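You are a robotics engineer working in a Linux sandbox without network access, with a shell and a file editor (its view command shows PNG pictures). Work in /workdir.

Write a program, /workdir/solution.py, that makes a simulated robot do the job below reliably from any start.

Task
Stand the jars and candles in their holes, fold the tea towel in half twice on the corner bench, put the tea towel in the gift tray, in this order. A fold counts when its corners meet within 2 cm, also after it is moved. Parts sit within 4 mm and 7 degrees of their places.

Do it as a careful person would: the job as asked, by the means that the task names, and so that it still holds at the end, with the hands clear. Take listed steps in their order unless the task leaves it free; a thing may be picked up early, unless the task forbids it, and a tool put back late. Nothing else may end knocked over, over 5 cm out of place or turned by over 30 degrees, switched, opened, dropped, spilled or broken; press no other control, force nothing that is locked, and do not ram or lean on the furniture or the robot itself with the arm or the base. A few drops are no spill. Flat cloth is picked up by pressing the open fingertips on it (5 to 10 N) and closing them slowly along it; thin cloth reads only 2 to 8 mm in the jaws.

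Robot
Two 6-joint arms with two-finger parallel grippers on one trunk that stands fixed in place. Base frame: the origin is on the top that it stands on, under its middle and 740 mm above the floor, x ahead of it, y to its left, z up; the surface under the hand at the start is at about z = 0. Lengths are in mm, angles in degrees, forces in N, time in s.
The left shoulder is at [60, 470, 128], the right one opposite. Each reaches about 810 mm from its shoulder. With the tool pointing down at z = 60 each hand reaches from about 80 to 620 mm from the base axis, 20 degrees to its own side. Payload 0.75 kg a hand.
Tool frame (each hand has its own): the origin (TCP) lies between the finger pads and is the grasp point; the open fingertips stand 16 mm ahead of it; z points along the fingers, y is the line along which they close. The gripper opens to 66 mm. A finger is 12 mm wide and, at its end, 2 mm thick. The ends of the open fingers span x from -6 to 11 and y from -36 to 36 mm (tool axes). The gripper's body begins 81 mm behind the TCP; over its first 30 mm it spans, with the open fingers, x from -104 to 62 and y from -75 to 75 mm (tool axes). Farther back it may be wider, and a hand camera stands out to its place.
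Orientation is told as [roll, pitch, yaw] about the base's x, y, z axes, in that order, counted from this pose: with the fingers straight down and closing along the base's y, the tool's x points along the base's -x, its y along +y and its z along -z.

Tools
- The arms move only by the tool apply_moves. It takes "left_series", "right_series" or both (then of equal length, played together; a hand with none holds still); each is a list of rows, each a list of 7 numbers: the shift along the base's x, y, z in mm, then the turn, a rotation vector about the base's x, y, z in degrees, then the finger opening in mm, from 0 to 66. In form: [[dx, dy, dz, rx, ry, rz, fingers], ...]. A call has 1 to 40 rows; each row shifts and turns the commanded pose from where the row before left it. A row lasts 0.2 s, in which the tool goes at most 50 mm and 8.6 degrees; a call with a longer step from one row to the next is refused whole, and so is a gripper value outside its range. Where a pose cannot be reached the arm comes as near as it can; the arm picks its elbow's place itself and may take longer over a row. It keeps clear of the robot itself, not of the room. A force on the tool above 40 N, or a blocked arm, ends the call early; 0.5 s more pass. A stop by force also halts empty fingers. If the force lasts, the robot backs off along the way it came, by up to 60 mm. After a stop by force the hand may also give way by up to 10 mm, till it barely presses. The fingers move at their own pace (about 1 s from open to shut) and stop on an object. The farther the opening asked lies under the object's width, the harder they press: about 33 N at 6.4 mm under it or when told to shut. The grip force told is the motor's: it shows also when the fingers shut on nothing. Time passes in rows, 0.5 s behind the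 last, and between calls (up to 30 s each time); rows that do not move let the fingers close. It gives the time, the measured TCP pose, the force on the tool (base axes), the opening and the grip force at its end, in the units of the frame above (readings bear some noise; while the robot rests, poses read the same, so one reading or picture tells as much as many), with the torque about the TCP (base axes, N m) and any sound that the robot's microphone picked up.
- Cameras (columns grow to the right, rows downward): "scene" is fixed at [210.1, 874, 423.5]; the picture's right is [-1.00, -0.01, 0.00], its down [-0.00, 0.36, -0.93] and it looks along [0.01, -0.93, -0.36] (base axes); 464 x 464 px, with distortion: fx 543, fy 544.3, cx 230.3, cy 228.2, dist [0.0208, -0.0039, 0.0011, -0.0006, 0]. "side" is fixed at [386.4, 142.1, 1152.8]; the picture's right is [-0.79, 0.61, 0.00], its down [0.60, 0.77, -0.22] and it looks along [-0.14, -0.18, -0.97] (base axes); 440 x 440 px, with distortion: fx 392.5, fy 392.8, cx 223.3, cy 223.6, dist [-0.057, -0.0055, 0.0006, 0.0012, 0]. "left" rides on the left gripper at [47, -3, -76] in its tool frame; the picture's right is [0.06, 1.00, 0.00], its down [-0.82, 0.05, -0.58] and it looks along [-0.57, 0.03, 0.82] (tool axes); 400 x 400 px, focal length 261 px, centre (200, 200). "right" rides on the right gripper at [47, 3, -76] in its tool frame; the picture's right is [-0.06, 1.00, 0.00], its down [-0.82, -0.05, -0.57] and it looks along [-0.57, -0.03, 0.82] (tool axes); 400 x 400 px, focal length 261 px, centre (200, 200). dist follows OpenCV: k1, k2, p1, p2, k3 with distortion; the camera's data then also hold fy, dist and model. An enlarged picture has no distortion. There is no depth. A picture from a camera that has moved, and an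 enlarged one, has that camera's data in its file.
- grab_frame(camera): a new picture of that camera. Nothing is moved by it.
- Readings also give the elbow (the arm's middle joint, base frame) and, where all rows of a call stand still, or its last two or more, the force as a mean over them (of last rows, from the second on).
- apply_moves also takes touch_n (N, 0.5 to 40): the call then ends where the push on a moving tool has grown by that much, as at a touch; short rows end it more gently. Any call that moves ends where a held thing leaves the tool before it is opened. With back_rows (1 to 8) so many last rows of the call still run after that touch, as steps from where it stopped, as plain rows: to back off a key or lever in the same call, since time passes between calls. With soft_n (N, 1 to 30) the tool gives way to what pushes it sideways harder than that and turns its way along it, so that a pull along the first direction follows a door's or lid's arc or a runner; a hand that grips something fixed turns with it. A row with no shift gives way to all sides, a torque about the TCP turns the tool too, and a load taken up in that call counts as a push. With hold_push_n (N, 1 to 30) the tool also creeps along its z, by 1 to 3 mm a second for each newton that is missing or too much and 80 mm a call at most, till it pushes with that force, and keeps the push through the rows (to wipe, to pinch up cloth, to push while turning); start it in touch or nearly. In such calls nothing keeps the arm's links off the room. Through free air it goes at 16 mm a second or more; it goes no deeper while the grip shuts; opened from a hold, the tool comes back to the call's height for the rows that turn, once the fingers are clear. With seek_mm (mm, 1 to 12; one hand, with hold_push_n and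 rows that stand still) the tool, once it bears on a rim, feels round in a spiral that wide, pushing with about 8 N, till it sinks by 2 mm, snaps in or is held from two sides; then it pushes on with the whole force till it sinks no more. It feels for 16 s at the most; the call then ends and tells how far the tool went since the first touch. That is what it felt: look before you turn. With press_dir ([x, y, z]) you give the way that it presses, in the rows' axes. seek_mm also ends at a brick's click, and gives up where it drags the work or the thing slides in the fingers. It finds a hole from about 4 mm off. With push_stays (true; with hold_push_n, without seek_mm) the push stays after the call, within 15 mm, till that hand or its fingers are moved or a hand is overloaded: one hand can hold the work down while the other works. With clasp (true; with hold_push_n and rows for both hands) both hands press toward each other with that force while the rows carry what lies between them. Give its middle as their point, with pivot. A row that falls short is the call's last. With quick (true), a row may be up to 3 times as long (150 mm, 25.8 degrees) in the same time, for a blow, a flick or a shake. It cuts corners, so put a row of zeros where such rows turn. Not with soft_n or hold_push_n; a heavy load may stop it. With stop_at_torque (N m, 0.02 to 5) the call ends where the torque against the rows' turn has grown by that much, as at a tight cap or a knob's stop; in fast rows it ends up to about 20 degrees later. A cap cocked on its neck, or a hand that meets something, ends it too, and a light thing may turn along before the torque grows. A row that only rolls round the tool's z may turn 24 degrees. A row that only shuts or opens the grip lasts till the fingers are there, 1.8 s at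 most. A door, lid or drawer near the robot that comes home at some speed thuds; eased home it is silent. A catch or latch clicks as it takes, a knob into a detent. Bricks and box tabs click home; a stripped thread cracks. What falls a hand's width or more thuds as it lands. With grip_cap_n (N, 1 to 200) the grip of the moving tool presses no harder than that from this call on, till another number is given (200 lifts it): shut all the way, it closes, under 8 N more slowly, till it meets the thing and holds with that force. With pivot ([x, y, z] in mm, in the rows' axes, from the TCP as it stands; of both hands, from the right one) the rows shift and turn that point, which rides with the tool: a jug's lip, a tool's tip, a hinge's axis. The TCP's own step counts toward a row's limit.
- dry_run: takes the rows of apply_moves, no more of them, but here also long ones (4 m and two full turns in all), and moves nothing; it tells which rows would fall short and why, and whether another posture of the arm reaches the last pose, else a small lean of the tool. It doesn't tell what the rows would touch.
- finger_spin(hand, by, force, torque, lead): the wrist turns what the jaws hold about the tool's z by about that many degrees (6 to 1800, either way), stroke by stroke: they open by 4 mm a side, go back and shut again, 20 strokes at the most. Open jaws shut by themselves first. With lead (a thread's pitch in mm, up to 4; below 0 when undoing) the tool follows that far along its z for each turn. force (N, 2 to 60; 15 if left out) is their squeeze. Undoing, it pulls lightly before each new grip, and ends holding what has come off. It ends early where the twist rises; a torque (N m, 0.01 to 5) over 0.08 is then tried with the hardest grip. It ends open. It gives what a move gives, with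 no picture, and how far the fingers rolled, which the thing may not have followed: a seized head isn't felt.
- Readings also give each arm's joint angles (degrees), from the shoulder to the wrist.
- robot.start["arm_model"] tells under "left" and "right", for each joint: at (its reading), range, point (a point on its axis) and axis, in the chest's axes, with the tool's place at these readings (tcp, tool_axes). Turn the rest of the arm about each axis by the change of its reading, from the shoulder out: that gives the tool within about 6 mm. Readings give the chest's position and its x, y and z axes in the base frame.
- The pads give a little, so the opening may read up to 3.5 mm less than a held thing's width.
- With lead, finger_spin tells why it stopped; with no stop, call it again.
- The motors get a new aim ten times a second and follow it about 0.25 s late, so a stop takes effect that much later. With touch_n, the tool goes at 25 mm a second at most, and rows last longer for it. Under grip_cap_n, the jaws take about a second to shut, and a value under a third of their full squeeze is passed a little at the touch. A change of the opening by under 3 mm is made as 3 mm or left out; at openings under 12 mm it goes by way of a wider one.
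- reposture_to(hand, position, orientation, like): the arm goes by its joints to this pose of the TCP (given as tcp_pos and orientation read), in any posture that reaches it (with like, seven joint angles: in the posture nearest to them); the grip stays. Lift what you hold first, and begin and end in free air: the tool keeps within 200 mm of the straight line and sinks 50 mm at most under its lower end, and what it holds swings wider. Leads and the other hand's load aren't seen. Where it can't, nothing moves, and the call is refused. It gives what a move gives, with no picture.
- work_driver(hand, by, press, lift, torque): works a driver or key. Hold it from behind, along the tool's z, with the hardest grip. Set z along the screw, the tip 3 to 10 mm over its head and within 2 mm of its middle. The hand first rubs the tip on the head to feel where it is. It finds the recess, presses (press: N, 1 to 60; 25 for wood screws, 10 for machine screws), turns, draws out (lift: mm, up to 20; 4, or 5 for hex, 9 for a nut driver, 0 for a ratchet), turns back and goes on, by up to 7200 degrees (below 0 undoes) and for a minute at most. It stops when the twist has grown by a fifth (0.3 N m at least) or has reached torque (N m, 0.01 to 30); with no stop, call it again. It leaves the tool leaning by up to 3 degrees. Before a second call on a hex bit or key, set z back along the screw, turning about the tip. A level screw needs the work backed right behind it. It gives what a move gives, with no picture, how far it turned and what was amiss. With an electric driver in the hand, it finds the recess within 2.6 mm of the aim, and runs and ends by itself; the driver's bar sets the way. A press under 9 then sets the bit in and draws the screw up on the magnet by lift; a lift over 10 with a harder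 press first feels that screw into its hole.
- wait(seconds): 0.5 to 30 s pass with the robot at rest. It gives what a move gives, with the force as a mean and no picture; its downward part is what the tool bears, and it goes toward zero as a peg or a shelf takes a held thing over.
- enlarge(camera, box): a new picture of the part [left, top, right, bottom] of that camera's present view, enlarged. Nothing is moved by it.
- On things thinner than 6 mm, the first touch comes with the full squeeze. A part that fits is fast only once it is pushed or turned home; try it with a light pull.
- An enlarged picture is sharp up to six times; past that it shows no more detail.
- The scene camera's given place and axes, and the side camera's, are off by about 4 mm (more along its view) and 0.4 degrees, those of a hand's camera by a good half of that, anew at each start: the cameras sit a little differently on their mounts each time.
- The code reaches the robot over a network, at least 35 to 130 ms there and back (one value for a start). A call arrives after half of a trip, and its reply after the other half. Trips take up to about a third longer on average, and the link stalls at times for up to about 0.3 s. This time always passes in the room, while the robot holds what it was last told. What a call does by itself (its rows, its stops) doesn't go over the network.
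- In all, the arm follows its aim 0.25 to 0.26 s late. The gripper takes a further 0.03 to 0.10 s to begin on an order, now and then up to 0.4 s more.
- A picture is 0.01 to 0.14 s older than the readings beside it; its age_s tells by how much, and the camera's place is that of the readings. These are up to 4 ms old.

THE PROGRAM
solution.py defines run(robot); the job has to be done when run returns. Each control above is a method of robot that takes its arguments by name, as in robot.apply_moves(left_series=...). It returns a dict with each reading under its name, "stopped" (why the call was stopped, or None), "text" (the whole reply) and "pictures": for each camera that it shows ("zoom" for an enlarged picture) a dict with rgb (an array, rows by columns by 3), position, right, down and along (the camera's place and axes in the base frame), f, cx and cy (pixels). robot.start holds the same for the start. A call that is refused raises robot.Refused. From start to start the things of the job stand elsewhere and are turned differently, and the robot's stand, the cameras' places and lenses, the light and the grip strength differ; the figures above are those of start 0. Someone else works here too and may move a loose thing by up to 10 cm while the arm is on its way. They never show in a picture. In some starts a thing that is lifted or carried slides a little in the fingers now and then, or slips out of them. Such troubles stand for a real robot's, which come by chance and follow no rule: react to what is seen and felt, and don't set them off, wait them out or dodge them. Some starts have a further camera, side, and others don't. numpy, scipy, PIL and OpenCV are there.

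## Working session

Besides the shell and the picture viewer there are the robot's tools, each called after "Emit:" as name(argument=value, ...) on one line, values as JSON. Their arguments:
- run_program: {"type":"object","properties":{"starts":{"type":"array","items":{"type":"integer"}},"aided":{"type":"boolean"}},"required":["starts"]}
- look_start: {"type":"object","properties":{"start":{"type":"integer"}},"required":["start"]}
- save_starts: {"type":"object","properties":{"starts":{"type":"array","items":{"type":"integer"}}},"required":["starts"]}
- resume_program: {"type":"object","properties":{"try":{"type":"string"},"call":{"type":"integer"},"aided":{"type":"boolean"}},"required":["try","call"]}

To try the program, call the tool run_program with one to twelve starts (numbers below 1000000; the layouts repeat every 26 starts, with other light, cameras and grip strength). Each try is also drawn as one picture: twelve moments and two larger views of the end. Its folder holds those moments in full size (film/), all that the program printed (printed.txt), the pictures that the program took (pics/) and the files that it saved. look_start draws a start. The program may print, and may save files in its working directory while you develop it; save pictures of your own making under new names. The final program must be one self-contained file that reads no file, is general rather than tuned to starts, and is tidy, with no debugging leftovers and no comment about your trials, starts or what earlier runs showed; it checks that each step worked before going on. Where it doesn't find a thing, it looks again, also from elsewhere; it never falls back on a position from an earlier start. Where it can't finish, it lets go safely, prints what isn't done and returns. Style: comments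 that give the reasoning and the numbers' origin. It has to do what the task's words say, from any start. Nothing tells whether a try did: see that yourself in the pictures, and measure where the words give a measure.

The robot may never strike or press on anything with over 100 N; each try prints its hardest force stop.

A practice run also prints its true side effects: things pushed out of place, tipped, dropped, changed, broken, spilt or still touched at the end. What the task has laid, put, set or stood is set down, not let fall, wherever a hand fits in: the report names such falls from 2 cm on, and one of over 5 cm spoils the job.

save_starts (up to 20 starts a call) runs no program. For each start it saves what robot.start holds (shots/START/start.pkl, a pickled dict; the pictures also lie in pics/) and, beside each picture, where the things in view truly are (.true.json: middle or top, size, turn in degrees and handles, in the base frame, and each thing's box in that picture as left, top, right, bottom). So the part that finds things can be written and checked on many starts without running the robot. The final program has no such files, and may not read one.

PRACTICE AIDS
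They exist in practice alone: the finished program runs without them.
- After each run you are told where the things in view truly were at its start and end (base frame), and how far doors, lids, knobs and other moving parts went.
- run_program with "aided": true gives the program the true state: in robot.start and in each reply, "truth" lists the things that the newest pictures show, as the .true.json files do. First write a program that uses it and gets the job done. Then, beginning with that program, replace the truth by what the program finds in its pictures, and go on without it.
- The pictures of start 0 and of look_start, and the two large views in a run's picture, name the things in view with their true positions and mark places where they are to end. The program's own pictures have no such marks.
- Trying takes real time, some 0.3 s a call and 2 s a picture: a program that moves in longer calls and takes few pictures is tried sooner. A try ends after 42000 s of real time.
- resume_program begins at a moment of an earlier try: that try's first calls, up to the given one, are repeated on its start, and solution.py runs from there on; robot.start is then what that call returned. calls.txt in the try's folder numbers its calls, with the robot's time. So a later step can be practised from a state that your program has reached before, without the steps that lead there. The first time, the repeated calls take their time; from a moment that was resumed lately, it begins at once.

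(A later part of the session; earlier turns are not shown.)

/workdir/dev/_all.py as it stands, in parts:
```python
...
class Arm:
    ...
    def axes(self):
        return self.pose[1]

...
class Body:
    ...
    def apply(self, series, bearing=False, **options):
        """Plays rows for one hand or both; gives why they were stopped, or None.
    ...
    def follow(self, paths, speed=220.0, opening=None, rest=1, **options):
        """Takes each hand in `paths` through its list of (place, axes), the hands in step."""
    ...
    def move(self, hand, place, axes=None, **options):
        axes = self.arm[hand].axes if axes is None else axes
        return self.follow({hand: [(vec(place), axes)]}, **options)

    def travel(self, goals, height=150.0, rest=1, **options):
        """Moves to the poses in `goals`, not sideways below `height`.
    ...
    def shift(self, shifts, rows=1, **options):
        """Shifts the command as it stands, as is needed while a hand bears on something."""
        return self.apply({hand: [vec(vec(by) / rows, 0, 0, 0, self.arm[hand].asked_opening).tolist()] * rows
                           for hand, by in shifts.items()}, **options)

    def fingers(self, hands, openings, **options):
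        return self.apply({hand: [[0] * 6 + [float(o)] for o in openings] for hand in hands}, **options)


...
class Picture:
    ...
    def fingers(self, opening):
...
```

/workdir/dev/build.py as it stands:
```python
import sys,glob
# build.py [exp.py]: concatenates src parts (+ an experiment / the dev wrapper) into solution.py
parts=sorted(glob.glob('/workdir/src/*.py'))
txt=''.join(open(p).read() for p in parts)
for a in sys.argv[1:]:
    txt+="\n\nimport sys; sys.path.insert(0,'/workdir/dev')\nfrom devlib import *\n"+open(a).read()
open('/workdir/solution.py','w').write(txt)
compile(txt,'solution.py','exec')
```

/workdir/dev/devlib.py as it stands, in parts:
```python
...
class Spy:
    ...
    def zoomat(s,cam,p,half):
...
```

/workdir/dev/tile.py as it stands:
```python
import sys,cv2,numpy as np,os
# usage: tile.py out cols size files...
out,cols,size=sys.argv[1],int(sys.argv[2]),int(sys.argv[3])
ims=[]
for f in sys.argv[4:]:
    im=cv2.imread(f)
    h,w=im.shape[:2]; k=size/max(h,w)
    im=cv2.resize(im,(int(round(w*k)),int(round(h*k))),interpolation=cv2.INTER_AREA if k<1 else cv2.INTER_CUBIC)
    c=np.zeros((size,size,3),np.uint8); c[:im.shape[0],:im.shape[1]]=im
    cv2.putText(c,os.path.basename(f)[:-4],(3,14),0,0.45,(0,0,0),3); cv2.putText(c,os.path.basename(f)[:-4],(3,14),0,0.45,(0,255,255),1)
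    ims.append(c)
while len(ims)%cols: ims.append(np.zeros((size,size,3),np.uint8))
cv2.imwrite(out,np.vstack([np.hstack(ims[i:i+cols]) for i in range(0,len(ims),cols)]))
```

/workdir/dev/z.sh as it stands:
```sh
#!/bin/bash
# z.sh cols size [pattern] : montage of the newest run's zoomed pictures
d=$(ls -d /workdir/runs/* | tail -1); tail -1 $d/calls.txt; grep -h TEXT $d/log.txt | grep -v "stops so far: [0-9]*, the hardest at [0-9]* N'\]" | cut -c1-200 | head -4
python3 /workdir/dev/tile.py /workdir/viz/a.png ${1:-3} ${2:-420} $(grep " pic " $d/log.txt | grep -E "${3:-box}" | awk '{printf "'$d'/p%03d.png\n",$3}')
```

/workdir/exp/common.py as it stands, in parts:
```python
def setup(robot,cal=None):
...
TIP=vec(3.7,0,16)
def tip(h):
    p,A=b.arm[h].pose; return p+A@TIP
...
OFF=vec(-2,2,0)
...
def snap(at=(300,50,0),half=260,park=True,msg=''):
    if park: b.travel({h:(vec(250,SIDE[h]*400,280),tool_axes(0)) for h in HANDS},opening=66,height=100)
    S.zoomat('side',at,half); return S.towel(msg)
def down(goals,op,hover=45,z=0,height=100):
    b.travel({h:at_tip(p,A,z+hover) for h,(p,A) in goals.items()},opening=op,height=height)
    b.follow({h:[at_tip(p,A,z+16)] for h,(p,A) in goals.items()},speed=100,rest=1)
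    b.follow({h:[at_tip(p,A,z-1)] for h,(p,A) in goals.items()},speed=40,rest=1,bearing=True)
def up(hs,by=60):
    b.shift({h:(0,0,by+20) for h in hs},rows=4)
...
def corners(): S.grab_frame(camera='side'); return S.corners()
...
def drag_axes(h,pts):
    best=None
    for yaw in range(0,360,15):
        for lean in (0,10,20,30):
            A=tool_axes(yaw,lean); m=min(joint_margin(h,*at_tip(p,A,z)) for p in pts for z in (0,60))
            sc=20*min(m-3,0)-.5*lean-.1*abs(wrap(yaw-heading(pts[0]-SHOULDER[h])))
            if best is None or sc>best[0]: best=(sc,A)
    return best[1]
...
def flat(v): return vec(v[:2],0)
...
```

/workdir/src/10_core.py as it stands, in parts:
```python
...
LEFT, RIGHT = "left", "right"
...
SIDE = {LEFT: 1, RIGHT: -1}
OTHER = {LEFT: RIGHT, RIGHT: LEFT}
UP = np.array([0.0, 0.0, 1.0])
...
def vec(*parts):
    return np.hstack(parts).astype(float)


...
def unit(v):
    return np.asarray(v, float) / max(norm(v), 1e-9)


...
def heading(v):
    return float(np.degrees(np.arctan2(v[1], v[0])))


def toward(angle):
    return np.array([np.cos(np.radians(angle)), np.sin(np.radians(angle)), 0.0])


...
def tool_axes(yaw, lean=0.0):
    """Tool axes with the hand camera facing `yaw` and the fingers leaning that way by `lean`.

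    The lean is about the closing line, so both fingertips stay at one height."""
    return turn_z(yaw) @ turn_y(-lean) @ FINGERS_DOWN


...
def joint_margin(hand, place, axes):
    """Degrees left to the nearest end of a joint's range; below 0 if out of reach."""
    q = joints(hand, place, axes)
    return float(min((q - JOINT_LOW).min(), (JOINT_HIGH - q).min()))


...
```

View /workdir/viz/a.png

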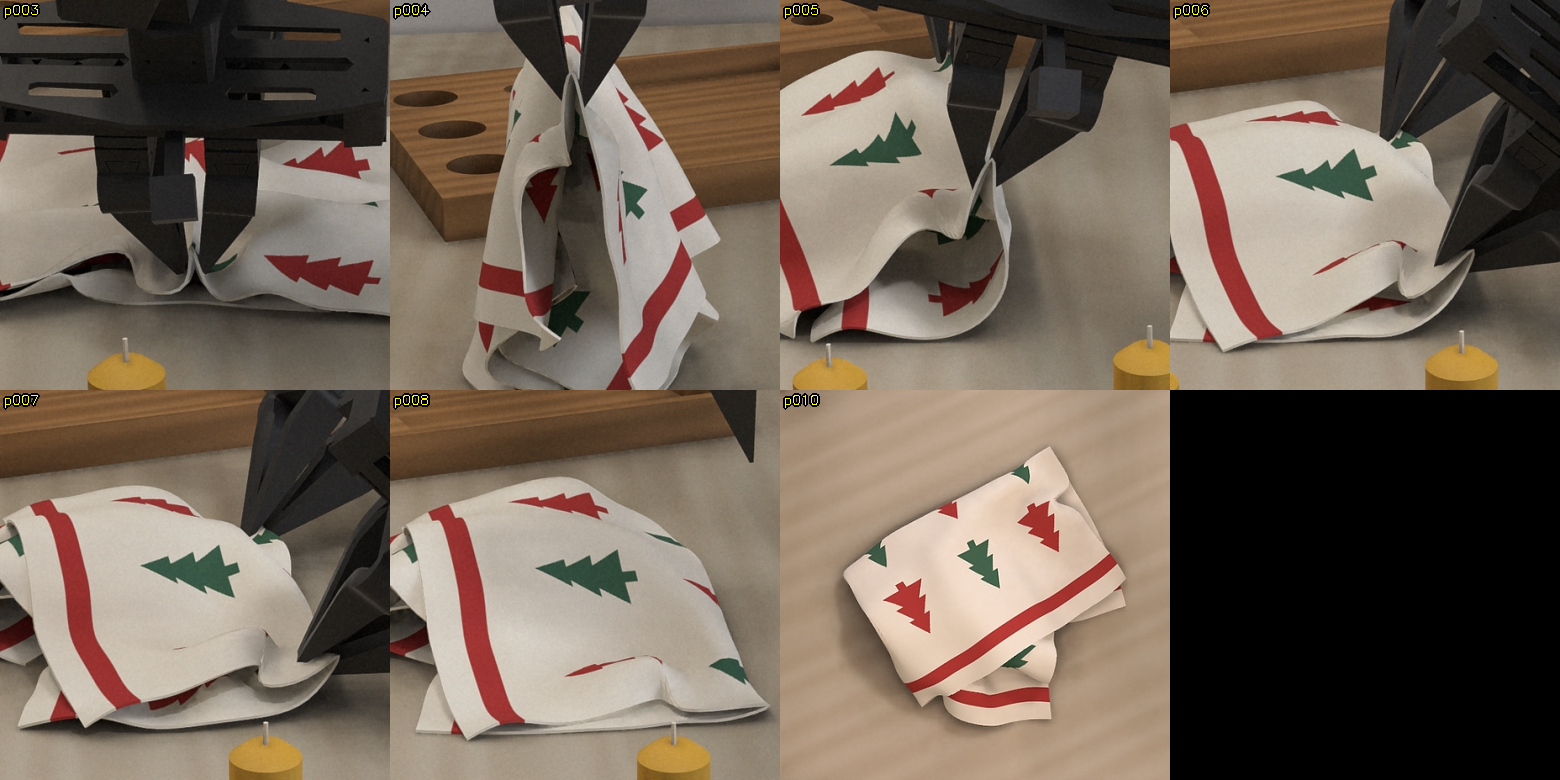

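```bash
cd /workdir && grep -h ridge runs/054_start2/printed.txt; cat src/20_motion.py; cat dev/devlib.py
```

```text
ridge 9.1 2.3 None


# ---------------------------------------------------------------- moving

ROW_TIME, ROW_TURN, MAX_ROWS = 0.2, 7.8, 40
PARK = vec(300, 330, 280)


class Arm:
    """One arm: its last reading, and how far each joint's command stands ahead of it (its play).

    The command itself is never told. For each joint, a Kalman filter over the play and the
    friction's size learns both from where the free arm comes to rest."""

    def __init__(self, hand):
        self.hand = hand
        self.play, self.friction = np.zeros(6), np.ones(6)
        self.doubt = np.tile(np.diag([1.0, 0.25 ** 2]), (6, 1, 1))
        self.asked_opening = None
        self.bias = PoseBias(hand)

    def read(self, reply):
        get = lambda name: reply[f"{self.hand}_{name}"]
        self.read_place = vec(get("tcp_pos"))
        self.read_axes = Rotation.from_euler("xyz", get("orientation"), degrees=True).as_matrix() @ FINGERS_DOWN
        self.force = vec(get("wrist_force"))
        self.opening = get("opening")
        self.grip = get("grasp_force")
        if self.asked_opening is None:
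            self.asked_opening = 0.0 if self.grip > 5 else min(self.opening, 66.0)

    @property
    def pose(self):
        return self.bias.true_pose(self.read_place, self.read_axes)

    @property
    def place(self):
        return self.pose[0]

    @property
    def axes(self):
        return self.pose[1]

    def command(self, q):
        frames, _, _, tcp = links(self.hand, q + joint_lag(self.hand, q)[0] + self.play)
        return tcp, frames[5]

    def rows(self, poses, opening):
        """Rows that take the arm through `poses` (as read), with the joints' lag allowed for."""
        q = joints(self.hand, self.read_place, self.read_axes)
        place, axes = self.command(q)
        rows, play = [], self.play
        for pose in poses:
            next_q = joints(self.hand, *pose)
            friction = joint_lag(self.hand, next_q)[1] * self.friction
            self.play = np.clip(self.play + 5 * (next_q - q), -friction, friction)
            next_place, next_axes = self.command(next_q)
            rows.append(vec(next_place - place, rotvec(next_axes @ axes.T), opening).tolist())
            q, place, axes = next_q, next_place, next_axes
        self.play = play
        return rows

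    def moved(self, rows, reply, bearing):
        """Takes a move's reply; what the rows asked and the joints did not follow is their play."""
        before = expected = joints(self.hand, self.read_place, self.read_axes)
        place, axes = self.command(before)
        for row in rows:
            place, axes = place + row[:3], turn(row[3:6]) @ axes
            asked = joints(self.hand, place, axes)
            weight, friction = joint_lag(self.hand, expected)
            way = np.clip((asked - weight - expected) / (friction * self.friction), -1, 1)
            expected = asked - weight - way * friction * self.friction
        self.read(reply)
        self.asked_opening = rows[-1][6]
        q = joints(self.hand, self.read_place, self.read_axes)
        weight, friction = joint_lag(self.hand, q)
        self.play = asked - q - weight
        if reply["stopped"]:
            self.play = np.clip(-weight, -friction, friction)
        elif not bearing:
            self.doubt[:, 0, 0] += (0.15 * friction) ** 2 * (abs(q - before).sum() / 20 + 0.1)
            for j in range(6):
                if abs(q[j] - before[j]) > 0.08 and abs(way[j]) > 0.9:
                    self.learn_play(j, np.sign(way[j]) * friction[j])
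                elif abs(self.play[j]) > friction[j] * self.friction[j]:
                    self.learn_play(j, np.sign(self.play[j]) * friction[j])

    def learn_play(self, j, edge):
        """Joint j was dragged along, so its play is truly at this edge of the friction's band."""
        slopes, noise = vec(1, edge), (0.3 * abs(edge) + 0.02) ** 2
        surprise = self.play[j] - edge * self.friction[j]
        if surprise ** 2 > 6 * (slopes @ self.doubt[j] @ slopes + noise):
            # The robot has shifted the command by itself, as it does to keep up a push.
            self.doubt[j, 0, 0] += 25 * surprise ** 2
        gain = self.doubt[j] @ slopes / (slopes @ self.doubt[j] @ slopes + noise)
        self.doubt[j] -= np.outer(gain, slopes @ self.doubt[j])
        self.play[j] -= gain[0] * surprise
        self.friction[j] = np.clip(self.friction[j] + gain[1] * surprise, 0.4, 1.8)


class Body:
    """Moves the two arms along straight lines between true poses."""

    def __init__(self, robot):
        self.robot = robot
        self.arm = {hand: Arm(hand) for hand in HANDS}
        for arm in self.arm.values():
            arm.read(robot.start)

    def apply(self, series, bearing=False, **options):
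        """Plays rows for one hand or both; gives why they were stopped, or None.

        `bearing` tells that the move ends against something, which says nothing about friction."""
        parts = np.max([[np.ceil(max(norm(row[:3]) / 49.5, norm(row[3:6]) / 8.5, 1)) for row in rows]
                        for rows in series.values()], axis=0).astype(int).tolist()
        series = {hand: [[v / n for v in row[:6]] + row[6:] for row, n in zip(rows, parts) for _ in range(n)]
                  for hand, rows in series.items()}
        count = len(next(iter(series.values())))
        for first in range(0, count, MAX_ROWS):
            part = {hand: rows[first:first + MAX_ROWS] for hand, rows in series.items()}
            reply = self.robot.apply_moves(**{f"{hand}_series": rows for hand, rows in part.items()}, **options)
            for hand, arm in self.arm.items():
                if hand in part:
                    arm.moved(part[hand], reply, bearing or "hold_push_n" in options)
                else:
                    arm.read(reply)
            self.reply = reply
            if reply["stopped"]:
                return reply["stopped"]
        return None

    def follow(self, paths, speed=220.0, opening=None, rest=1, **options):
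        """Takes each hand in `paths` through its list of (place, axes), the hands in step."""
        knots = {}
        for hand, path in paths.items():
            arm = self.arm[hand]
            places, axes = zip((arm.read_place, arm.read_axes), *(arm.bias.read_pose(*pose) for pose in path))
            knots[hand] = np.array(places), Rotation.from_matrix(np.array(axes))
        length = np.max([np.maximum(np.linalg.norm(np.diff(places, axis=0), axis=1) / (speed * ROW_TIME),
                                    np.degrees((turns[1:] * turns[:-1].inv()).magnitude()) / ROW_TURN)
                         for places, turns in knots.values()], axis=0)
        times = vec(0, np.cumsum(np.maximum(length, 1e-3)))
        ticks = np.linspace(0, times[-1], int(np.ceil(times[-1])) + 1)[1:]
        series = {}
        for hand, (places, turns) in knots.items():
            arm = self.arm[hand]
            poses = zip(np.array([np.interp(ticks, times, column) for column in places.T]).T,
                        Slerp(times, turns)(ticks).as_matrix())
            asked = arm.asked_opening if opening is None else opening
            series[hand] = arm.rows(poses, asked) + [[0] * 6 + [asked]] * rest
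        return self.apply(series, **options)

    def move(self, hand, place, axes=None, **options):
        axes = self.arm[hand].axes if axes is None else axes
        return self.follow({hand: [(vec(place), axes)]}, **options)

    def travel(self, goals, height=150.0, rest=1, **options):
        """Moves to the poses in `goals`, not sideways below `height`.

        Up there the joints go straight to their goal, so no joint leaves its range on the way."""
        paths = {}
        for hand, goal in goals.items():
            ends = [(vec(place[:2], max(place[2], height)), axes) for place, axes in (self.arm[hand].pose, goal)]
            floor = min(place[2] for place, _ in ends)
            between = [links(hand, q) for q in np.linspace(*(joints(hand, *end) for end in ends), 14)[1:-1]]
            between = [(vec(tcp[:2], max(tcp[2], floor)), frames[5]) for frames, _, _, tcp in between]
            paths[hand] = [ends[0]] + between + [ends[1], goal]
        return self.follow(paths, rest=rest, **options)

    def park(self, hands=HANDS, **options):
        return self.travel({hand: (PARK * [1, SIDE[hand], 1], tool_axes(0)) for hand in hands}, **options)

    def settle(self, goals, tolerance=2.0, tries=3, **options):
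        """Moves to the poses in `goals` and takes up what the soft joints leave over."""
        for _ in range(tries):
            stopped = self.follow({hand: [pose] for hand, pose in goals.items()}, rest=1, **options)
            goals = {hand: pose for hand, pose in goals.items()
                     if norm(self.arm[hand].place - pose[0]) > tolerance}
            if stopped or not goals:
                return stopped
        return None

    def shift(self, shifts, rows=1, **options):
        """Shifts the command as it stands, as is needed while a hand bears on something."""
        return self.apply({hand: [vec(vec(by) / rows, 0, 0, 0, self.arm[hand].asked_opening).tolist()] * rows
                           for hand, by in shifts.items()}, **options)

    def fingers(self, hands, openings, **options):
        return self.apply({hand: [[0] * 6 + [float(o)] for o in openings] for hand in hands}, **options)
# development wrapper: logs calls, truth and pictures
import pickle, json, cv2, numpy as np, time, os
np.set_printoptions(precision=1,suppress=True,linewidth=200)
class Spy:
    def __init__(s,robot,savepics=False):
        s._r=robot; s.start=robot.start; s.Refused=robot.Refused; s.truth=robot.start.get('truth'); s.n=0; s.np=0
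        s.f=open('log.txt','w',buffering=1); s.clock=robot.start.get('clock',0); s.last=robot.start; s.savepics=savepics; s.tag=''
    def log(s,*a): print(*a,file=s.f)
    def __getattr__(s,name):
        fn=getattr(s._r,name)
        def call(**kw):
            s.n+=1
            try: r=fn(**kw)
            except s.Refused as e:
                s.log(f'#{s.n} {name} REFUSED {e}'); raise
            s.truth=r.get('truth',s.truth)
            if 'clock' in r:
                s.clock=r['clock']; s.last=r
                with open('moves.pkl','ab') as f: pickle.dump((name,kw,{k:v for k,v in r.items() if k not in('pictures','text','truth')}),f)
                o={k:(len(v) if k.endswith('series') else v) for k,v in kw.items()}
                hs=[h for h in('left','right') if h+'_series' in kw] or ['left','right']
                s.log(f'#{s.n} t={s.clock} {name[:5]}',' '.join(f'{k[:6]}={v}' for k,v in o.items()),' | '.join(f"{h[0]} {r[h+'_tcp_pos']} {r[h+'_orientation']} F{r[h+'_wrist_force']} o{r[h+'_opening']} g{r[h+'_grasp_force']}" for h in hs))
                extra=[l for l in r['text'].split('\n') if not l.startswith(('clock','left_','right_','chest','left joints','right joints'))]
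                if extra: s.log('   TEXT',extra)
            if r.get('pictures'):
                s.np+=1; p=list(r['pictures'].values())[0]
                s.log(f'#{s.n} pic {s.np} {kw} {s.tag}')
                pickle.dump(dict(pic={k:v for k,v in p.items() if k!='rgb'},kw=kw,tag=s.tag,call=s.n,last={k:v for k,v in s.last.items() if k not in('pictures','text','truth','arm_model')},truth=s.truth),open(f'p{s.np:03d}.pkl','wb'))
                cv2.imwrite(f'p{s.np:03d}.png',p['rgb'][:,:,::-1])
            return r
        return call
    def thing(s,name): return [t for t in s.truth if t['name']==name]
    def corners(s): return np.array(s.thing('tea towel')[0]['own_corners'])
    def towel(s,msg=''):
        t=s.thing('tea towel')[0]; m=f"   towel {msg} {[[int(v) for v in c] for c in t['own_corners']]} open {t['lies_open']} top {t['top_z']} "+str({k:v for k,v in t.items() if k not in('name','own_corners','lies_open','top_z','corners','box','centre')} or '')
        s.log(m); print(m); return t
    def zoomat(s,cam,p,half):
        c=s.start['pictures'].get(cam) if cam in('scene','side') else None
        if c is None:
            c=s.grab_frame(camera=cam)['pictures'][cam]
            if cam in ('scene','side'): s.start['pictures'][cam]=c
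        q=np.array([c['right'],c['down'],c['along']])@(np.array(p)-c['position']); u=c['f']*q[:2]/q[2]+[c['cx'],c['cy']]; r=c['f']*half/q[2]
        W=c['rgb'].shape[0]; r=min(r,W/2-1); u=np.clip(u,r,W-r)
        return s.enlarge(camera=cam,box=[int(v) for v in(u[0]-r,u[1]-r,u[0]+r,u[1]+r)])
```

```bash
cd /workdir && cat src/10_core.py src/15_bias.py
```

```text
from itertools import combinations, product

import numpy as np
import cv2
from scipy import ndimage
from scipy.optimize import least_squares, linear_sum_assignment
from scipy.spatial.transform import Rotation, Slerp

# All lengths are in mm, all angles in degrees, all places in the base frame.

LEFT, RIGHT = "left", "right"
HANDS = (LEFT, RIGHT)
SIDE = {LEFT: 1, RIGHT: -1}
OTHER = {LEFT: RIGHT, RIGHT: LEFT}
UP = np.array([0.0, 0.0, 1.0])


class Trouble(Exception):
    """A step did not work, and trying it again did not help."""


# ---------------------------------------------------------------- geometry

def vec(*parts):
    return np.hstack(parts).astype(float)


def norm(v):
    return float(np.linalg.norm(v))


def unit(v):
    return np.asarray(v, float) / max(norm(v), 1e-9)


def wrap(angle):
    return (angle + 180.0) % 360.0 - 180.0


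def heading(v):
    return float(np.degrees(np.arctan2(v[1], v[0])))


def toward(angle):
    return np.array([np.cos(np.radians(angle)), np.sin(np.radians(angle)), 0.0])


def turn(rotvec):
    return cv2.Rodrigues(np.radians(np.asarray(rotvec, float)))[0]


def rotvec(matrix):
    return Rotation.from_matrix(matrix).as_rotvec(degrees=True)


def turn_y(angle):
    return turn([0, angle, 0])


def turn_z(angle):
    return turn([0, 0, angle])


FINGERS_DOWN = np.diag([-1.0, 1.0, -1.0])


def tool_axes(yaw, lean=0.0):
    """Tool axes with the hand camera facing `yaw` and the fingers leaning that way by `lean`.

    The lean is about the closing line, so both fingertips stay at one height."""
    return turn_z(yaw) @ turn_y(-lean) @ FINGERS_DOWN


# ---------------------------------------------------------------- arm kinematics

# From robot.start["arm_model"]: the elbow lies 300 mm along and 60 mm ahead of the upper arm,
# the wrist's middle 300 mm beyond it and the TCP 200 mm beyond that.
SHOULDER = {hand: vec(60, 470 * SIDE[hand], 128) for hand in HANDS}
UPPER_ARM, FOREARM, HAND_LENGTH = vec(60, 0, 300), 300.0, 200.0
FINGERTIP = 16.0
# The joints' ranges with a margin. The shoulder leans back by 28 degrees at most, which keeps
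# the elbow off the wall and the cabinet; the wrist stays off its singular straight posture.
JOINT_LOW = vec(-40, -28, 19, -110, 12, -168)
JOINT_HIGH = vec(115, 67, 160, 110, 122, 168)


def links(hand, q):
    """The axes of each link, and the places of elbow, wrist and TCP, at joint angles q."""
    s = -SIDE[hand]
    frames = [turn_z(s * q[0])]
    for step in (turn_y(q[1]), turn_y(q[2]), turn_z(s * q[3]), turn_y(q[4]), turn_z(s * q[5])):
        frames.append(frames[-1] @ step)
    elbow = SHOULDER[hand] + frames[1] @ UPPER_ARM
    wrist = elbow + FOREARM * frames[2][:, 2]
    return frames, elbow, wrist, wrist + HAND_LENGTH * frames[5][:, 2]


def joints(hand, place, axes):
    """Joint angles (elbow up) for a TCP pose; beyond reach, those of the stretched arm."""
    s = -SIDE[hand]
    w = place - HAND_LENGTH * axes[:, 2] - SHOULDER[hand]
    upper = norm(UPPER_ARM)
    bend = np.arccos(np.clip((w @ w - upper ** 2 - FOREARM ** 2) / (2 * upper * FOREARM), -1, 1))
    rise = np.arctan2(np.hypot(w[0], w[1]), w[2]) - np.arctan2(
        FOREARM * np.sin(bend), upper + FOREARM * np.cos(bend))
    q1 = np.degrees(rise - np.arctan2(UPPER_ARM[0], UPPER_ARM[2]))
    pitch = np.degrees(rise + bend)
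    m = (turn_z(heading(w)) @ turn_y(pitch)).T @ axes
    return vec(s * heading(w), q1, pitch - q1, s * heading(m[:, 2]),
               np.degrees(np.arccos(np.clip(m[2, 2], -1, 1))), s * heading((-m[2, 0], m[2, 1])))


def joint_margin(hand, place, axes):
    """Degrees left to the nearest end of a joint's range; below 0 if out of reach."""
    q = joints(hand, place, axes)
    return float(min((q - JOINT_LOW).min(), (JOINT_HIGH - q).min()))


def joint_lag(hand, q):
    """How far each joint's command stands from the joint: by weight, and either way by friction.

    Fitted to resting readings: both grow with the lever of the links that a joint carries."""
    frames, *places = links(hand, q)
    elbow, wrist, tcp = ((place - SHOULDER[hand]) @ frames[0][:, 0] / 400 for place in places)
    outer = 0.77 * wrist + 0.23 * tcp
    sag = vec(0, 0.45 * elbow + 0.9 * outer, 0.55 * (outer - elbow), 0, 0, 0)
    return -sag, vec(0.1, 0.42, 0.1, 0.06, 0.2, 0.08) + vec(0, 0.47, 0.8, 0, 0, 0) * abs(sag)


# The hand as balls (x, y, z, radius) in tool axes, from the given sizes and from pictures:
# fingertips, fingers, rail, motor, hand camera, the wide mount opposite to it, and wrist.
HAND_BALLS = np.array([[3, 0, 0, 16], [-5, 20, -35, 32], [-5, -20, -35, 32], [-10, 55, -75, 38],
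                       [-10, -55, -75, 38], [-12, 0, -80, 38], [-15, 0, -115, 42], [48, 0, -78, 18],
                       [-65, 0, -120, 25], [-100, 0, -110, 28], [0, 0, -160, 45], [0, 0, -200, 45]], float)
# The trunk: a post 100 mm high, and a mast that leans back from it.
TRUNK_BALLS = np.array([[0, 0, z, 52] for z in (10, 45, 80)] + [[-0.3 * z, 0, 100 + z, 28] for z in range(30, 500, 35)])


def arm_balls(hand, place, axes):
    _, elbow, wrist, _ = links(hand, joints(hand, place, axes))
    forearm = [vec(wrist + share * (elbow - wrist), 35) for share in np.linspace(0.15, 1, 7)]
    return np.vstack([np.c_[place + HAND_BALLS[:, :3] @ axes.T, HAND_BALLS[:, 3]], forearm])


def ball_gap(these, those):
    return float((np.linalg.norm(these[:, None, :3] - those[:, :3], axis=2) - these[:, 3:] - those[:, 3]).min())


def clearance(poses):
    """The least gap that arms in these poses leave to each other and to the trunk."""
    balls = [arm_balls(hand, *pose) for hand, pose in poses.items()]
    return min(ball_gap(these, those) for these, those in combinations(balls + [TRUNK_BALLS], 2))


# ---------------------------------------------------------------- the arms' hidden errors

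def cross_matrix(v):
    return np.cross(np.eye(3), v)


class PoseBias:
    """The difference between where an arm reads its hand and where the hand truly is.

    Each link, and the arm's foot, may sit a little turned and shifted. That gives 63 terms:
    21 that turn the hand, 21 that shift it and 21 that shift it through the links' levers."""

    SPREAD = vec([1.1] * 21, [1.8] * 21, [0.3] * 21)

    def __init__(self, hand):
        self.hand = hand
        self.terms = np.zeros(len(self.SPREAD))

    def effect(self, place, axes):
        """The matrix that takes the terms to the hand's turn and shift at this pose."""
        frames, elbow, wrist, tcp = links(self.hand, joints(self.hand, place, axes))
        frames = [np.eye(3)] + frames
        pivots = [SHOULDER[self.hand]] * 3 + [elbow] + [wrist] * 3
        levers = [np.radians(cross_matrix(pivot - tcp)) @ frame for pivot, frame in zip(pivots, frames)]
        none = np.zeros((3, 21))
        return np.block([[np.hstack(frames), none, none], [none, np.hstack(frames), np.hstack(levers)]])

    def true_pose(self, place, axes):
        error = self.effect(place, axes) @ self.terms
        return place + error[3:], turn(error[:3]) @ axes

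    def read_pose(self, place, axes):
        pose = place, axes
        for _ in range(2):
            error = self.effect(*pose) @ self.terms
            pose = place - error[3:], turn(-error[:3]) @ axes
        return pose
```

```bash
cd /workdir && cat >> exp/common.py <<'EOF'
def trial(h,p,close,op,push,lean=0,yaw=None,still=0,step=4,lift=20,cam='scene'):
    # one pinch; still=+-1: the finger on that side of `close` stays put
    yaw=close-90*SIDE[h] if yaw is None else yaw; A=tool_axes(yaw,lean); down({h:(flat(p)-OFF,A)},op,z=2,height=70)
    b.fingers([h],[op]*3,hold_push_n=push); ops=[op]+list(range(op-step,11,-step))+[0]
    st=b.apply({h:[vec(still*toward(close)*(o0-o)/2,0,0,0,o).tolist() for o0,o in zip(ops,ops[1:])]},hold_push_n=push)
    if st: b.fingers([h],[0,0])
    o=b.arm[h].opening; b.move(h,b.arm[h].place+lift*UP); print('trial',h[0],'op',op,'push',push,'lean',lean,'still',still,'->',o,b.arm[h].opening,st and st[:15])
    S.zoomat(cam,tip(h),60); b.move(h,b.arm[h].place-(lift-6)*UP); b.fingers([h],[40]); b.move(h,b.arm[h].place+50*UP)
EOF
cat > exp/f2.py <<'EOF'
def run(robot):
    setup(robot,'010_start2')
    C=corners(); l,r=flat(C[0]+C[1])/2,flat(C[2]+C[3])/2; n=unit(l-r); d=np.cross(n,UP); a=heading(n)
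    if d[1]<0: d=-d
    print(C,n,d)
    for t,op,push,lean in ((.5,44,8,0),(.2,64,8,0),(.8,64,8,20)):
        trial(LEFT,l+t*(r-l)-22*d,a,op,push,lean,yaw=heading(-d))
    snap((300,50,0),170)
EOF
python3 dev/build.py exp/common.py exp/f2.py
```

```text
(no output)
```

Emit:
resume_program(try="runs/056_start2", call=197, aided=true)

```text
start 2: the program ran to its end; ended at 331 s after 35 calls; force stops 0; side effects: none; picture: runs/058_start2/film.png
truly, at the start (base frame, mm): gift tray middle [317.0, -305.0, 12.0], turned -74.0 degrees; jam jar middle [256.0, 394.0, 33.0], turned -90.0 degrees; jam jar middle [330.0, 394.0, 33.0], turned -90.0 degrees; jam jar middle [404.0, 394.0, 33.0], turned -90.0 degrees; beeswax candle middle [256.0, 326.0, 41.0], turned -90.0 degrees; beeswax candle middle [352.0, 326.0, 41.0], turned -94.0 degrees; beeswax candle middle [404.0, 326.0, 41.0], turned -90.0 degrees; tea towel middle [339.0, 25.0, 21.0], its own corners [[338.0, 142.0, 2.0], [279.0, 7.0, 2.0], [370.0, -80.0, 1.0], [404.0, 107.0, 1.0]], 23% lying open; corner bench top [300.0, 28.0, 0.0], turned -90.0 degrees; gift tray top [262.0, -320.0, 6.0], turned -74.0 degrees; plywood goods board middle [330.0, 362.0, 5.0], turned -90.0 degrees
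truly, at the end (base frame, mm): gift tray middle [317.0, -305.0, 12.0], turned -74.0 degrees; jam jar middle [256.0, 394.0, 33.0], turned -90.0 degrees; jam jar middle [330.0, 394.0, 33.0], turned -90.0 degrees; jam jar middle [404.0, 394.0, 33.0], turned -90.0 degrees; beeswax candle middle [256.0, 326.0, 41.0], turned -90.0 degrees; beeswax candle middle [352.0, 326.0, 41.0], turned -94.0 degrees; beeswax candle middle [404.0, 326.0, 41.0], turned -90.0 degrees; tea towel middle [315.0, 61.0, 4.0], its own corners [[215.0, 182.0, 1.0], [198.0, 166.0, 1.0], [449.0, 128.0, 2.0], [429.0, 139.0, 1.0]], 48% lying open; corner bench top [300.0, 28.0, 0.0], turned -90.0 degrees; gift tray top [262.0, -320.0, 6.0], turned -74.0 degrees; plywood goods board middle [330.0, 362.0, 5.0], turned -90.0 degrees; green t-shirt middle [379.0, 560.0, 35.0], its own corners (two of the hem, then the upper outer ends) [[281.0, 538.0, 2.0], [371.0, 525.0, 1.0], [450.0, 489.0, 1.0], [344.0, 658.0, 1.0]], the middle of its top edge [476.0, 599.0, 8.0], 22% lying open
[[187. 161.   3.]
 [191. 155.   1.]
 [455. 113.   4.]
 [452. 122.   1.]] [-1.   0.2  0. ] [ 0.2  1.  -0. ]
trial l op 44 push 8 lean 0 still 0 -> 2.3 2.3 None
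trial l op 64 push 8 lean 0 still 0 -> 3.9 3.9 None
trial l op 64 push 8 lean 20 still 0 -> 4.2 3.9 None
   towel  [[215, 182, 1], [198, 166, 1], [449, 128, 2], [429, 139, 1]] open 0.48 top 19.0
```

```bash
cd /workdir && dev/z.sh 4 390
```

```text
232 330.7 s enlarge
```

View /workdir/viz/a.png

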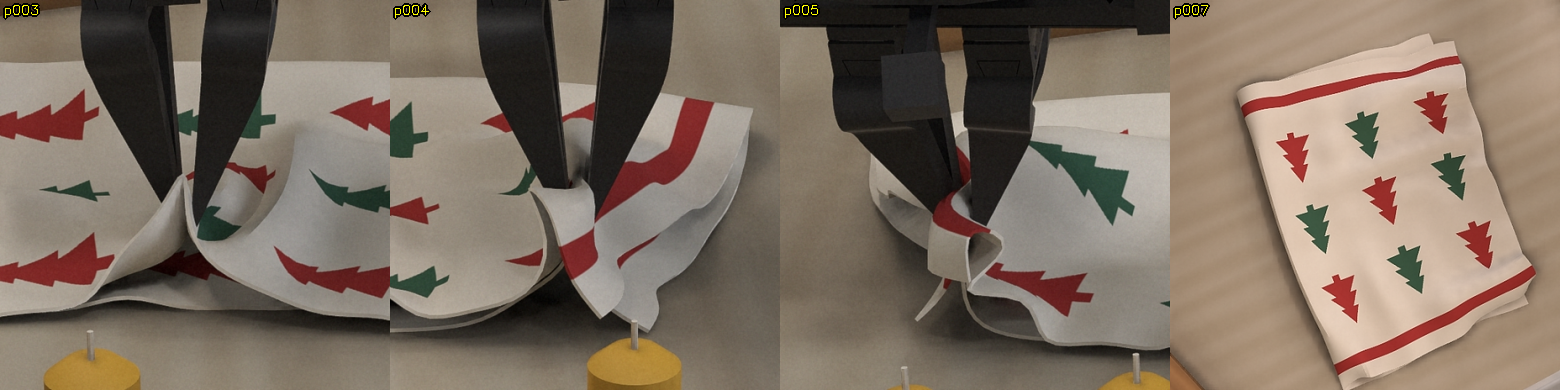

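```bash
cd /workdir && cat > exp/f2.py <<'EOF'
def run(robot):
    setup(robot,'010_start2')
    C=corners(); l,r=flat(C[0]+C[1])/2,flat(C[2]+C[3])/2; n=unit(l-r); d=np.cross(n,UP); a=heading(n)
    if d[1]<0: d=-d
    for t,op,push,ins,still in ((.5,40,8,24,-1),(.15,40,8,16,-1),(.85,40,8,24,0)):
        C=corners(); l,r=flat(C[0]+C[1])/2,flat(C[2]+C[3])/2
        trial(LEFT,l+t*(r-l)+(op/2-ins)*d,heading(d),op,push,0,yaw=heading(d)-90,still=still,lift=45)
    snap((300,50,0),170)
EOF
python3 dev/build.py exp/common.py exp/f2.py
```

```text
(no output)
```

Emit:
resume_program(try="runs/056_start2", call=197, aided=true)

```text
start 2: the program ran to its end; ended at 312 s after 38 calls; force stops 0; side effects: none; picture: runs/059_start2/film.png
truly, at the start (base frame, mm): gift tray middle [317.0, -305.0, 12.0], turned -74.0 degrees; jam jar middle [256.0, 394.0, 33.0], turned -90.0 degrees; jam jar middle [330.0, 394.0, 33.0], turned -90.0 degrees; jam jar middle [404.0, 394.0, 33.0], turned -90.0 degrees; beeswax candle middle [256.0, 326.0, 41.0], turned -90.0 degrees; beeswax candle middle [352.0, 326.0, 41.0], turned -94.0 degrees; beeswax candle middle [404.0, 326.0, 41.0], turned -90.0 degrees; tea towel middle [339.0, 25.0, 21.0], its own corners [[338.0, 142.0, 2.0], [279.0, 7.0, 2.0], [370.0, -80.0, 1.0], [404.0, 107.0, 1.0]], 23% lying open; corner bench top [300.0, 28.0, 0.0], turned -90.0 degrees; gift tray top [262.0, -320.0, 6.0], turned -74.0 degrees; plywood goods board middle [330.0, 362.0, 5.0], turned -90.0 degrees
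truly, at the end (base frame, mm): gift tray middle [317.0, -305.0, 12.0], turned -74.0 degrees; jam jar middle [256.0, 394.0, 33.0], turned -90.0 degrees; jam jar middle [330.0, 394.0, 33.0], turned -90.0 degrees; jam jar middle [404.0, 394.0, 33.0], turned -90.0 degrees; beeswax candle middle [256.0, 326.0, 41.0], turned -90.0 degrees; beeswax candle middle [352.0, 326.0, 41.0], turned -94.0 degrees; beeswax candle middle [404.0, 326.0, 41.0], turned -90.0 degrees; tea towel middle [316.0, 60.0, 4.0], its own corners [[210.0, 177.0, 4.0], [192.0, 160.0, 1.0], [458.0, 135.0, 3.0], [429.0, 142.0, 4.0]], 48% lying open; corner bench top [300.0, 28.0, 0.0], turned -90.0 degrees; gift tray top [262.0, -320.0, 6.0], turned -74.0 degrees; plywood goods board middle [330.0, 362.0, 5.0], turned -90.0 degrees; green t-shirt middle [379.0, 560.0, 35.0], its own corners (two of the hem, then the upper outer ends) [[281.0, 538.0, 2.0], [371.0, 525.0, 1.0], [450.0, 489.0, 1.0], [344.0, 658.0, 1.0]], the middle of its top edge [476.0, 599.0, 8.0], 22% lying open
trial l op 40 push 8 lean 0 still -1 -> 3.1 2.6 None
trial l op 40 push 8 lean 0 still -1 -> 1.8 1.8 None
trial l op 40 push 8 lean 0 still 0 -> 7.5 2.6 None
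   towel  [[210, 177, 4], [192, 160, 1], [458, 135, 3], [429, 142, 4]] open 0.48 top 26.0
```

```bash
cd /workdir && dev/z.sh 4 390
```

```text
235 311.9 s enlarge
```

View /workdir/viz/a.png

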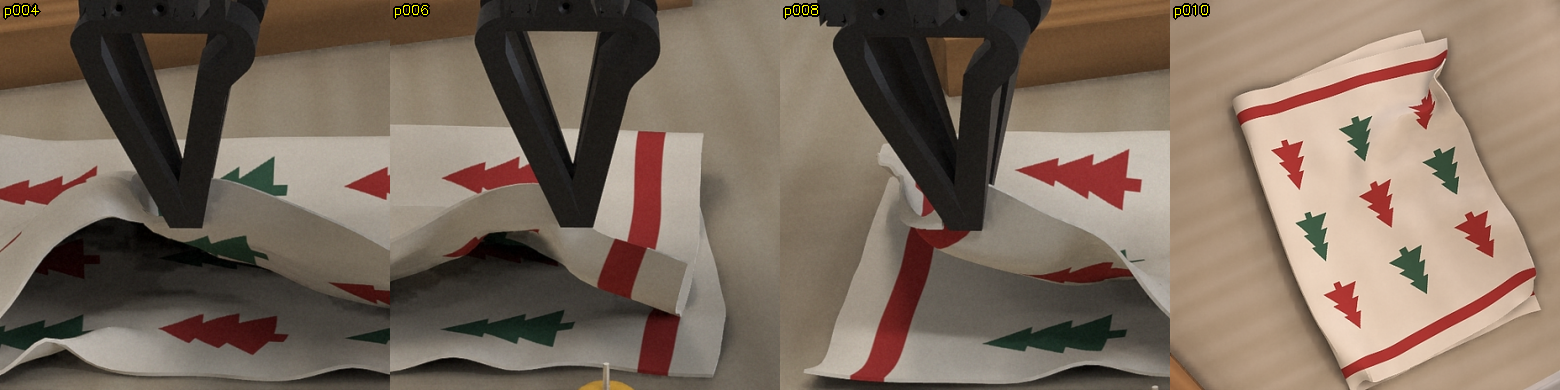

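```bash
cd /workdir && cat >> exp/common.py <<'EOF'
def scoop_pose(h,p,into,elev,op,sign=None):
    # lower fingertip's outer edge at p, fingers pointing along `into` and down by elev
    best=None
    for s in ((1,-1) if sign is None else (sign,)):
        z=np.cos(np.radians(elev))*into-np.sin(np.radians(elev))*UP; x=s*np.cross(UP,into); y=np.cross(z,x); A=np.c_[x,y,z]
        q=vec(p)-A@vec(TIP[0],-np.sign(y[2])*(op/2+2),16); m=joint_margin(h,q,A)
        if best is None or m>best[0]: best=(m,q,A)
    if best[0]<0: print('scoop reach',best[0])
    return best[1:]
def scoop(h,edge,into,elev=45,op=24,depth=22,push=3,anchor=None,lift=45,cam='scene',back=12):
    p=flat(edge)-OFF-back*into; P=lambda z:scoop_pose(h,p+z*UP,into,elev,op); hs=[h]
    if anchor is not None:
        o=OTHER[h]; down({o:(flat(anchor),drag_axes(o,[anchor]))},0,z=2); b.fingers([o],[0]*3,hold_push_n=4)
    b.travel({h:P(40)},opening=op,height=80); b.follow({h:[P(12)]},speed=100); b.follow({h:[P(-1)]},speed=40,bearing=True)
    b.fingers([h],[op]*3,hold_push_n=push,press_dir=[0,0,-1]); t0=tip(h)
    b.shift({h:(back+depth)*into},rows=8,hold_push_n=push,press_dir=[0,0,-1]); t1=tip(h); S.zoomat(cam,p+20*into,60)
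    # shut about the lower finger
    y=b.arm[h].axes[:,1]; y=y*np.sign(y[2]); b.apply({h:[vec(-y*op/4,0,0,0,op/2).tolist(),vec(-y*op/4+3*UP,0,0,0,0).tolist(),[0]*7]},bearing=True)
    o1=b.arm[h].opening
    if anchor is not None: up([OTHER[h]],40)
    b.move(h,b.arm[h].place+lift*UP); print('scoop',elev,'push',push,t0,t1,'->',o1,b.arm[h].opening); S.zoomat(cam,tip(h),60)
    b.move(h,b.arm[h].place-(lift-8)*UP); b.fingers([h],[30]); b.move(h,b.arm[h].place-40*into+10*UP); b.move(h,b.arm[h].place+50*UP)
EOF
cat > exp/f2.py <<'EOF'
def run(robot):
    setup(robot,'010_start2')
    C=corners(); l,r=flat(C[0]+C[1])/2,flat(C[2]+C[3])/2; n=unit(l-r); d=np.cross(n,UP); a=heading(n)
    if d[1]<0: d=-d
    for t,elev,anch in ((.15,45,0),(.5,45,1),(.85,65,1)):
        C=corners(); l,r=flat(C[0]+C[1])/2,flat(C[2]+C[3])/2; p=l+t*(r-l)
        scoop(LEFT,p,-d,elev,anchor=p-150*d if anch else None)
    snap((300,50,0),170)
EOF
python3 dev/build.py exp/common.py exp/f2.py
```

```text
(no output)
```

Emit:
resume_program(try="runs/056_start2", call=197, aided=true)

```text
start 2: the program ran to its end; ended at 335 s after 57 calls; force stops 0; side effects: none; picture: runs/060_start2/film.png
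truly, at the start (base frame, mm): gift tray middle [317.0, -305.0, 12.0], turned -74.0 degrees; jam jar middle [256.0, 394.0, 33.0], turned -90.0 degrees; jam jar middle [330.0, 394.0, 33.0], turned -90.0 degrees; jam jar middle [404.0, 394.0, 33.0], turned -90.0 degrees; beeswax candle middle [256.0, 326.0, 41.0], turned -90.0 degrees; beeswax candle middle [352.0, 326.0, 41.0], turned -94.0 degrees; beeswax candle middle [404.0, 326.0, 41.0], turned -90.0 degrees; tea towel middle [339.0, 25.0, 21.0], its own corners [[338.0, 142.0, 2.0], [279.0, 7.0, 2.0], [370.0, -80.0, 1.0], [404.0, 107.0, 1.0]], 23% lying open; corner bench top [300.0, 28.0, 0.0], turned -90.0 degrees; gift tray top [262.0, -320.0, 6.0], turned -74.0 degrees; plywood goods board middle [330.0, 362.0, 5.0], turned -90.0 degrees
truly, at the end (base frame, mm): gift tray middle [317.0, -305.0, 12.0], turned -74.0 degrees; jam jar middle [256.0, 394.0, 33.0], turned -90.0 degrees; jam jar middle [330.0, 394.0, 33.0], turned -90.0 degrees; jam jar middle [404.0, 394.0, 33.0], turned -90.0 degrees; beeswax candle middle [256.0, 326.0, 41.0], turned -90.0 degrees; beeswax candle middle [352.0, 326.0, 41.0], turned -94.0 degrees; beeswax candle middle [404.0, 326.0, 41.0], turned -90.0 degrees; tea towel middle [315.0, 44.0, 3.0], its own corners [[192.0, 157.0, 3.0], [193.0, 150.0, 1.0], [459.0, 110.0, 4.0], [431.0, 106.0, 3.0]], 49% lying open; corner bench top [300.0, 28.0, 0.0], turned -90.0 degrees; gift tray top [262.0, -320.0, 6.0], turned -74.0 degrees; plywood goods board middle [330.0, 362.0, 5.0], turned -90.0 degrees; green t-shirt middle [379.0, 560.0, 35.0], its own corners (two of the hem, then the upper outer ends) [[281.0, 538.0, 2.0], [371.0, 525.0, 1.0], [450.0, 489.0, 1.0], [344.0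, 658.0, 1.0]], the middle of its top edge [476.0, 599.0, 8.0], 22% lying open
scoop 45 push 3 [230.8 152.6   9.6] [223.2 123.6  11.2] -> 1.8 1.8
scoop 45 push 3 [324.5 135.5   9.5] [317.1 107.4   9.5] -> 1.8 1.8
scoop 65 push 3 [406.7 122.    5.9] [411.1 105.2   5.5] -> 4.9 2.1
   towel  [[192, 157, 3], [193, 150, 1], [459, 110, 4], [431, 106, 3]] open 0.49 top 21.0
```

```bash
cd /workdir && dev/z.sh 4 390
```

```text
254 334.5 s enlarge
```

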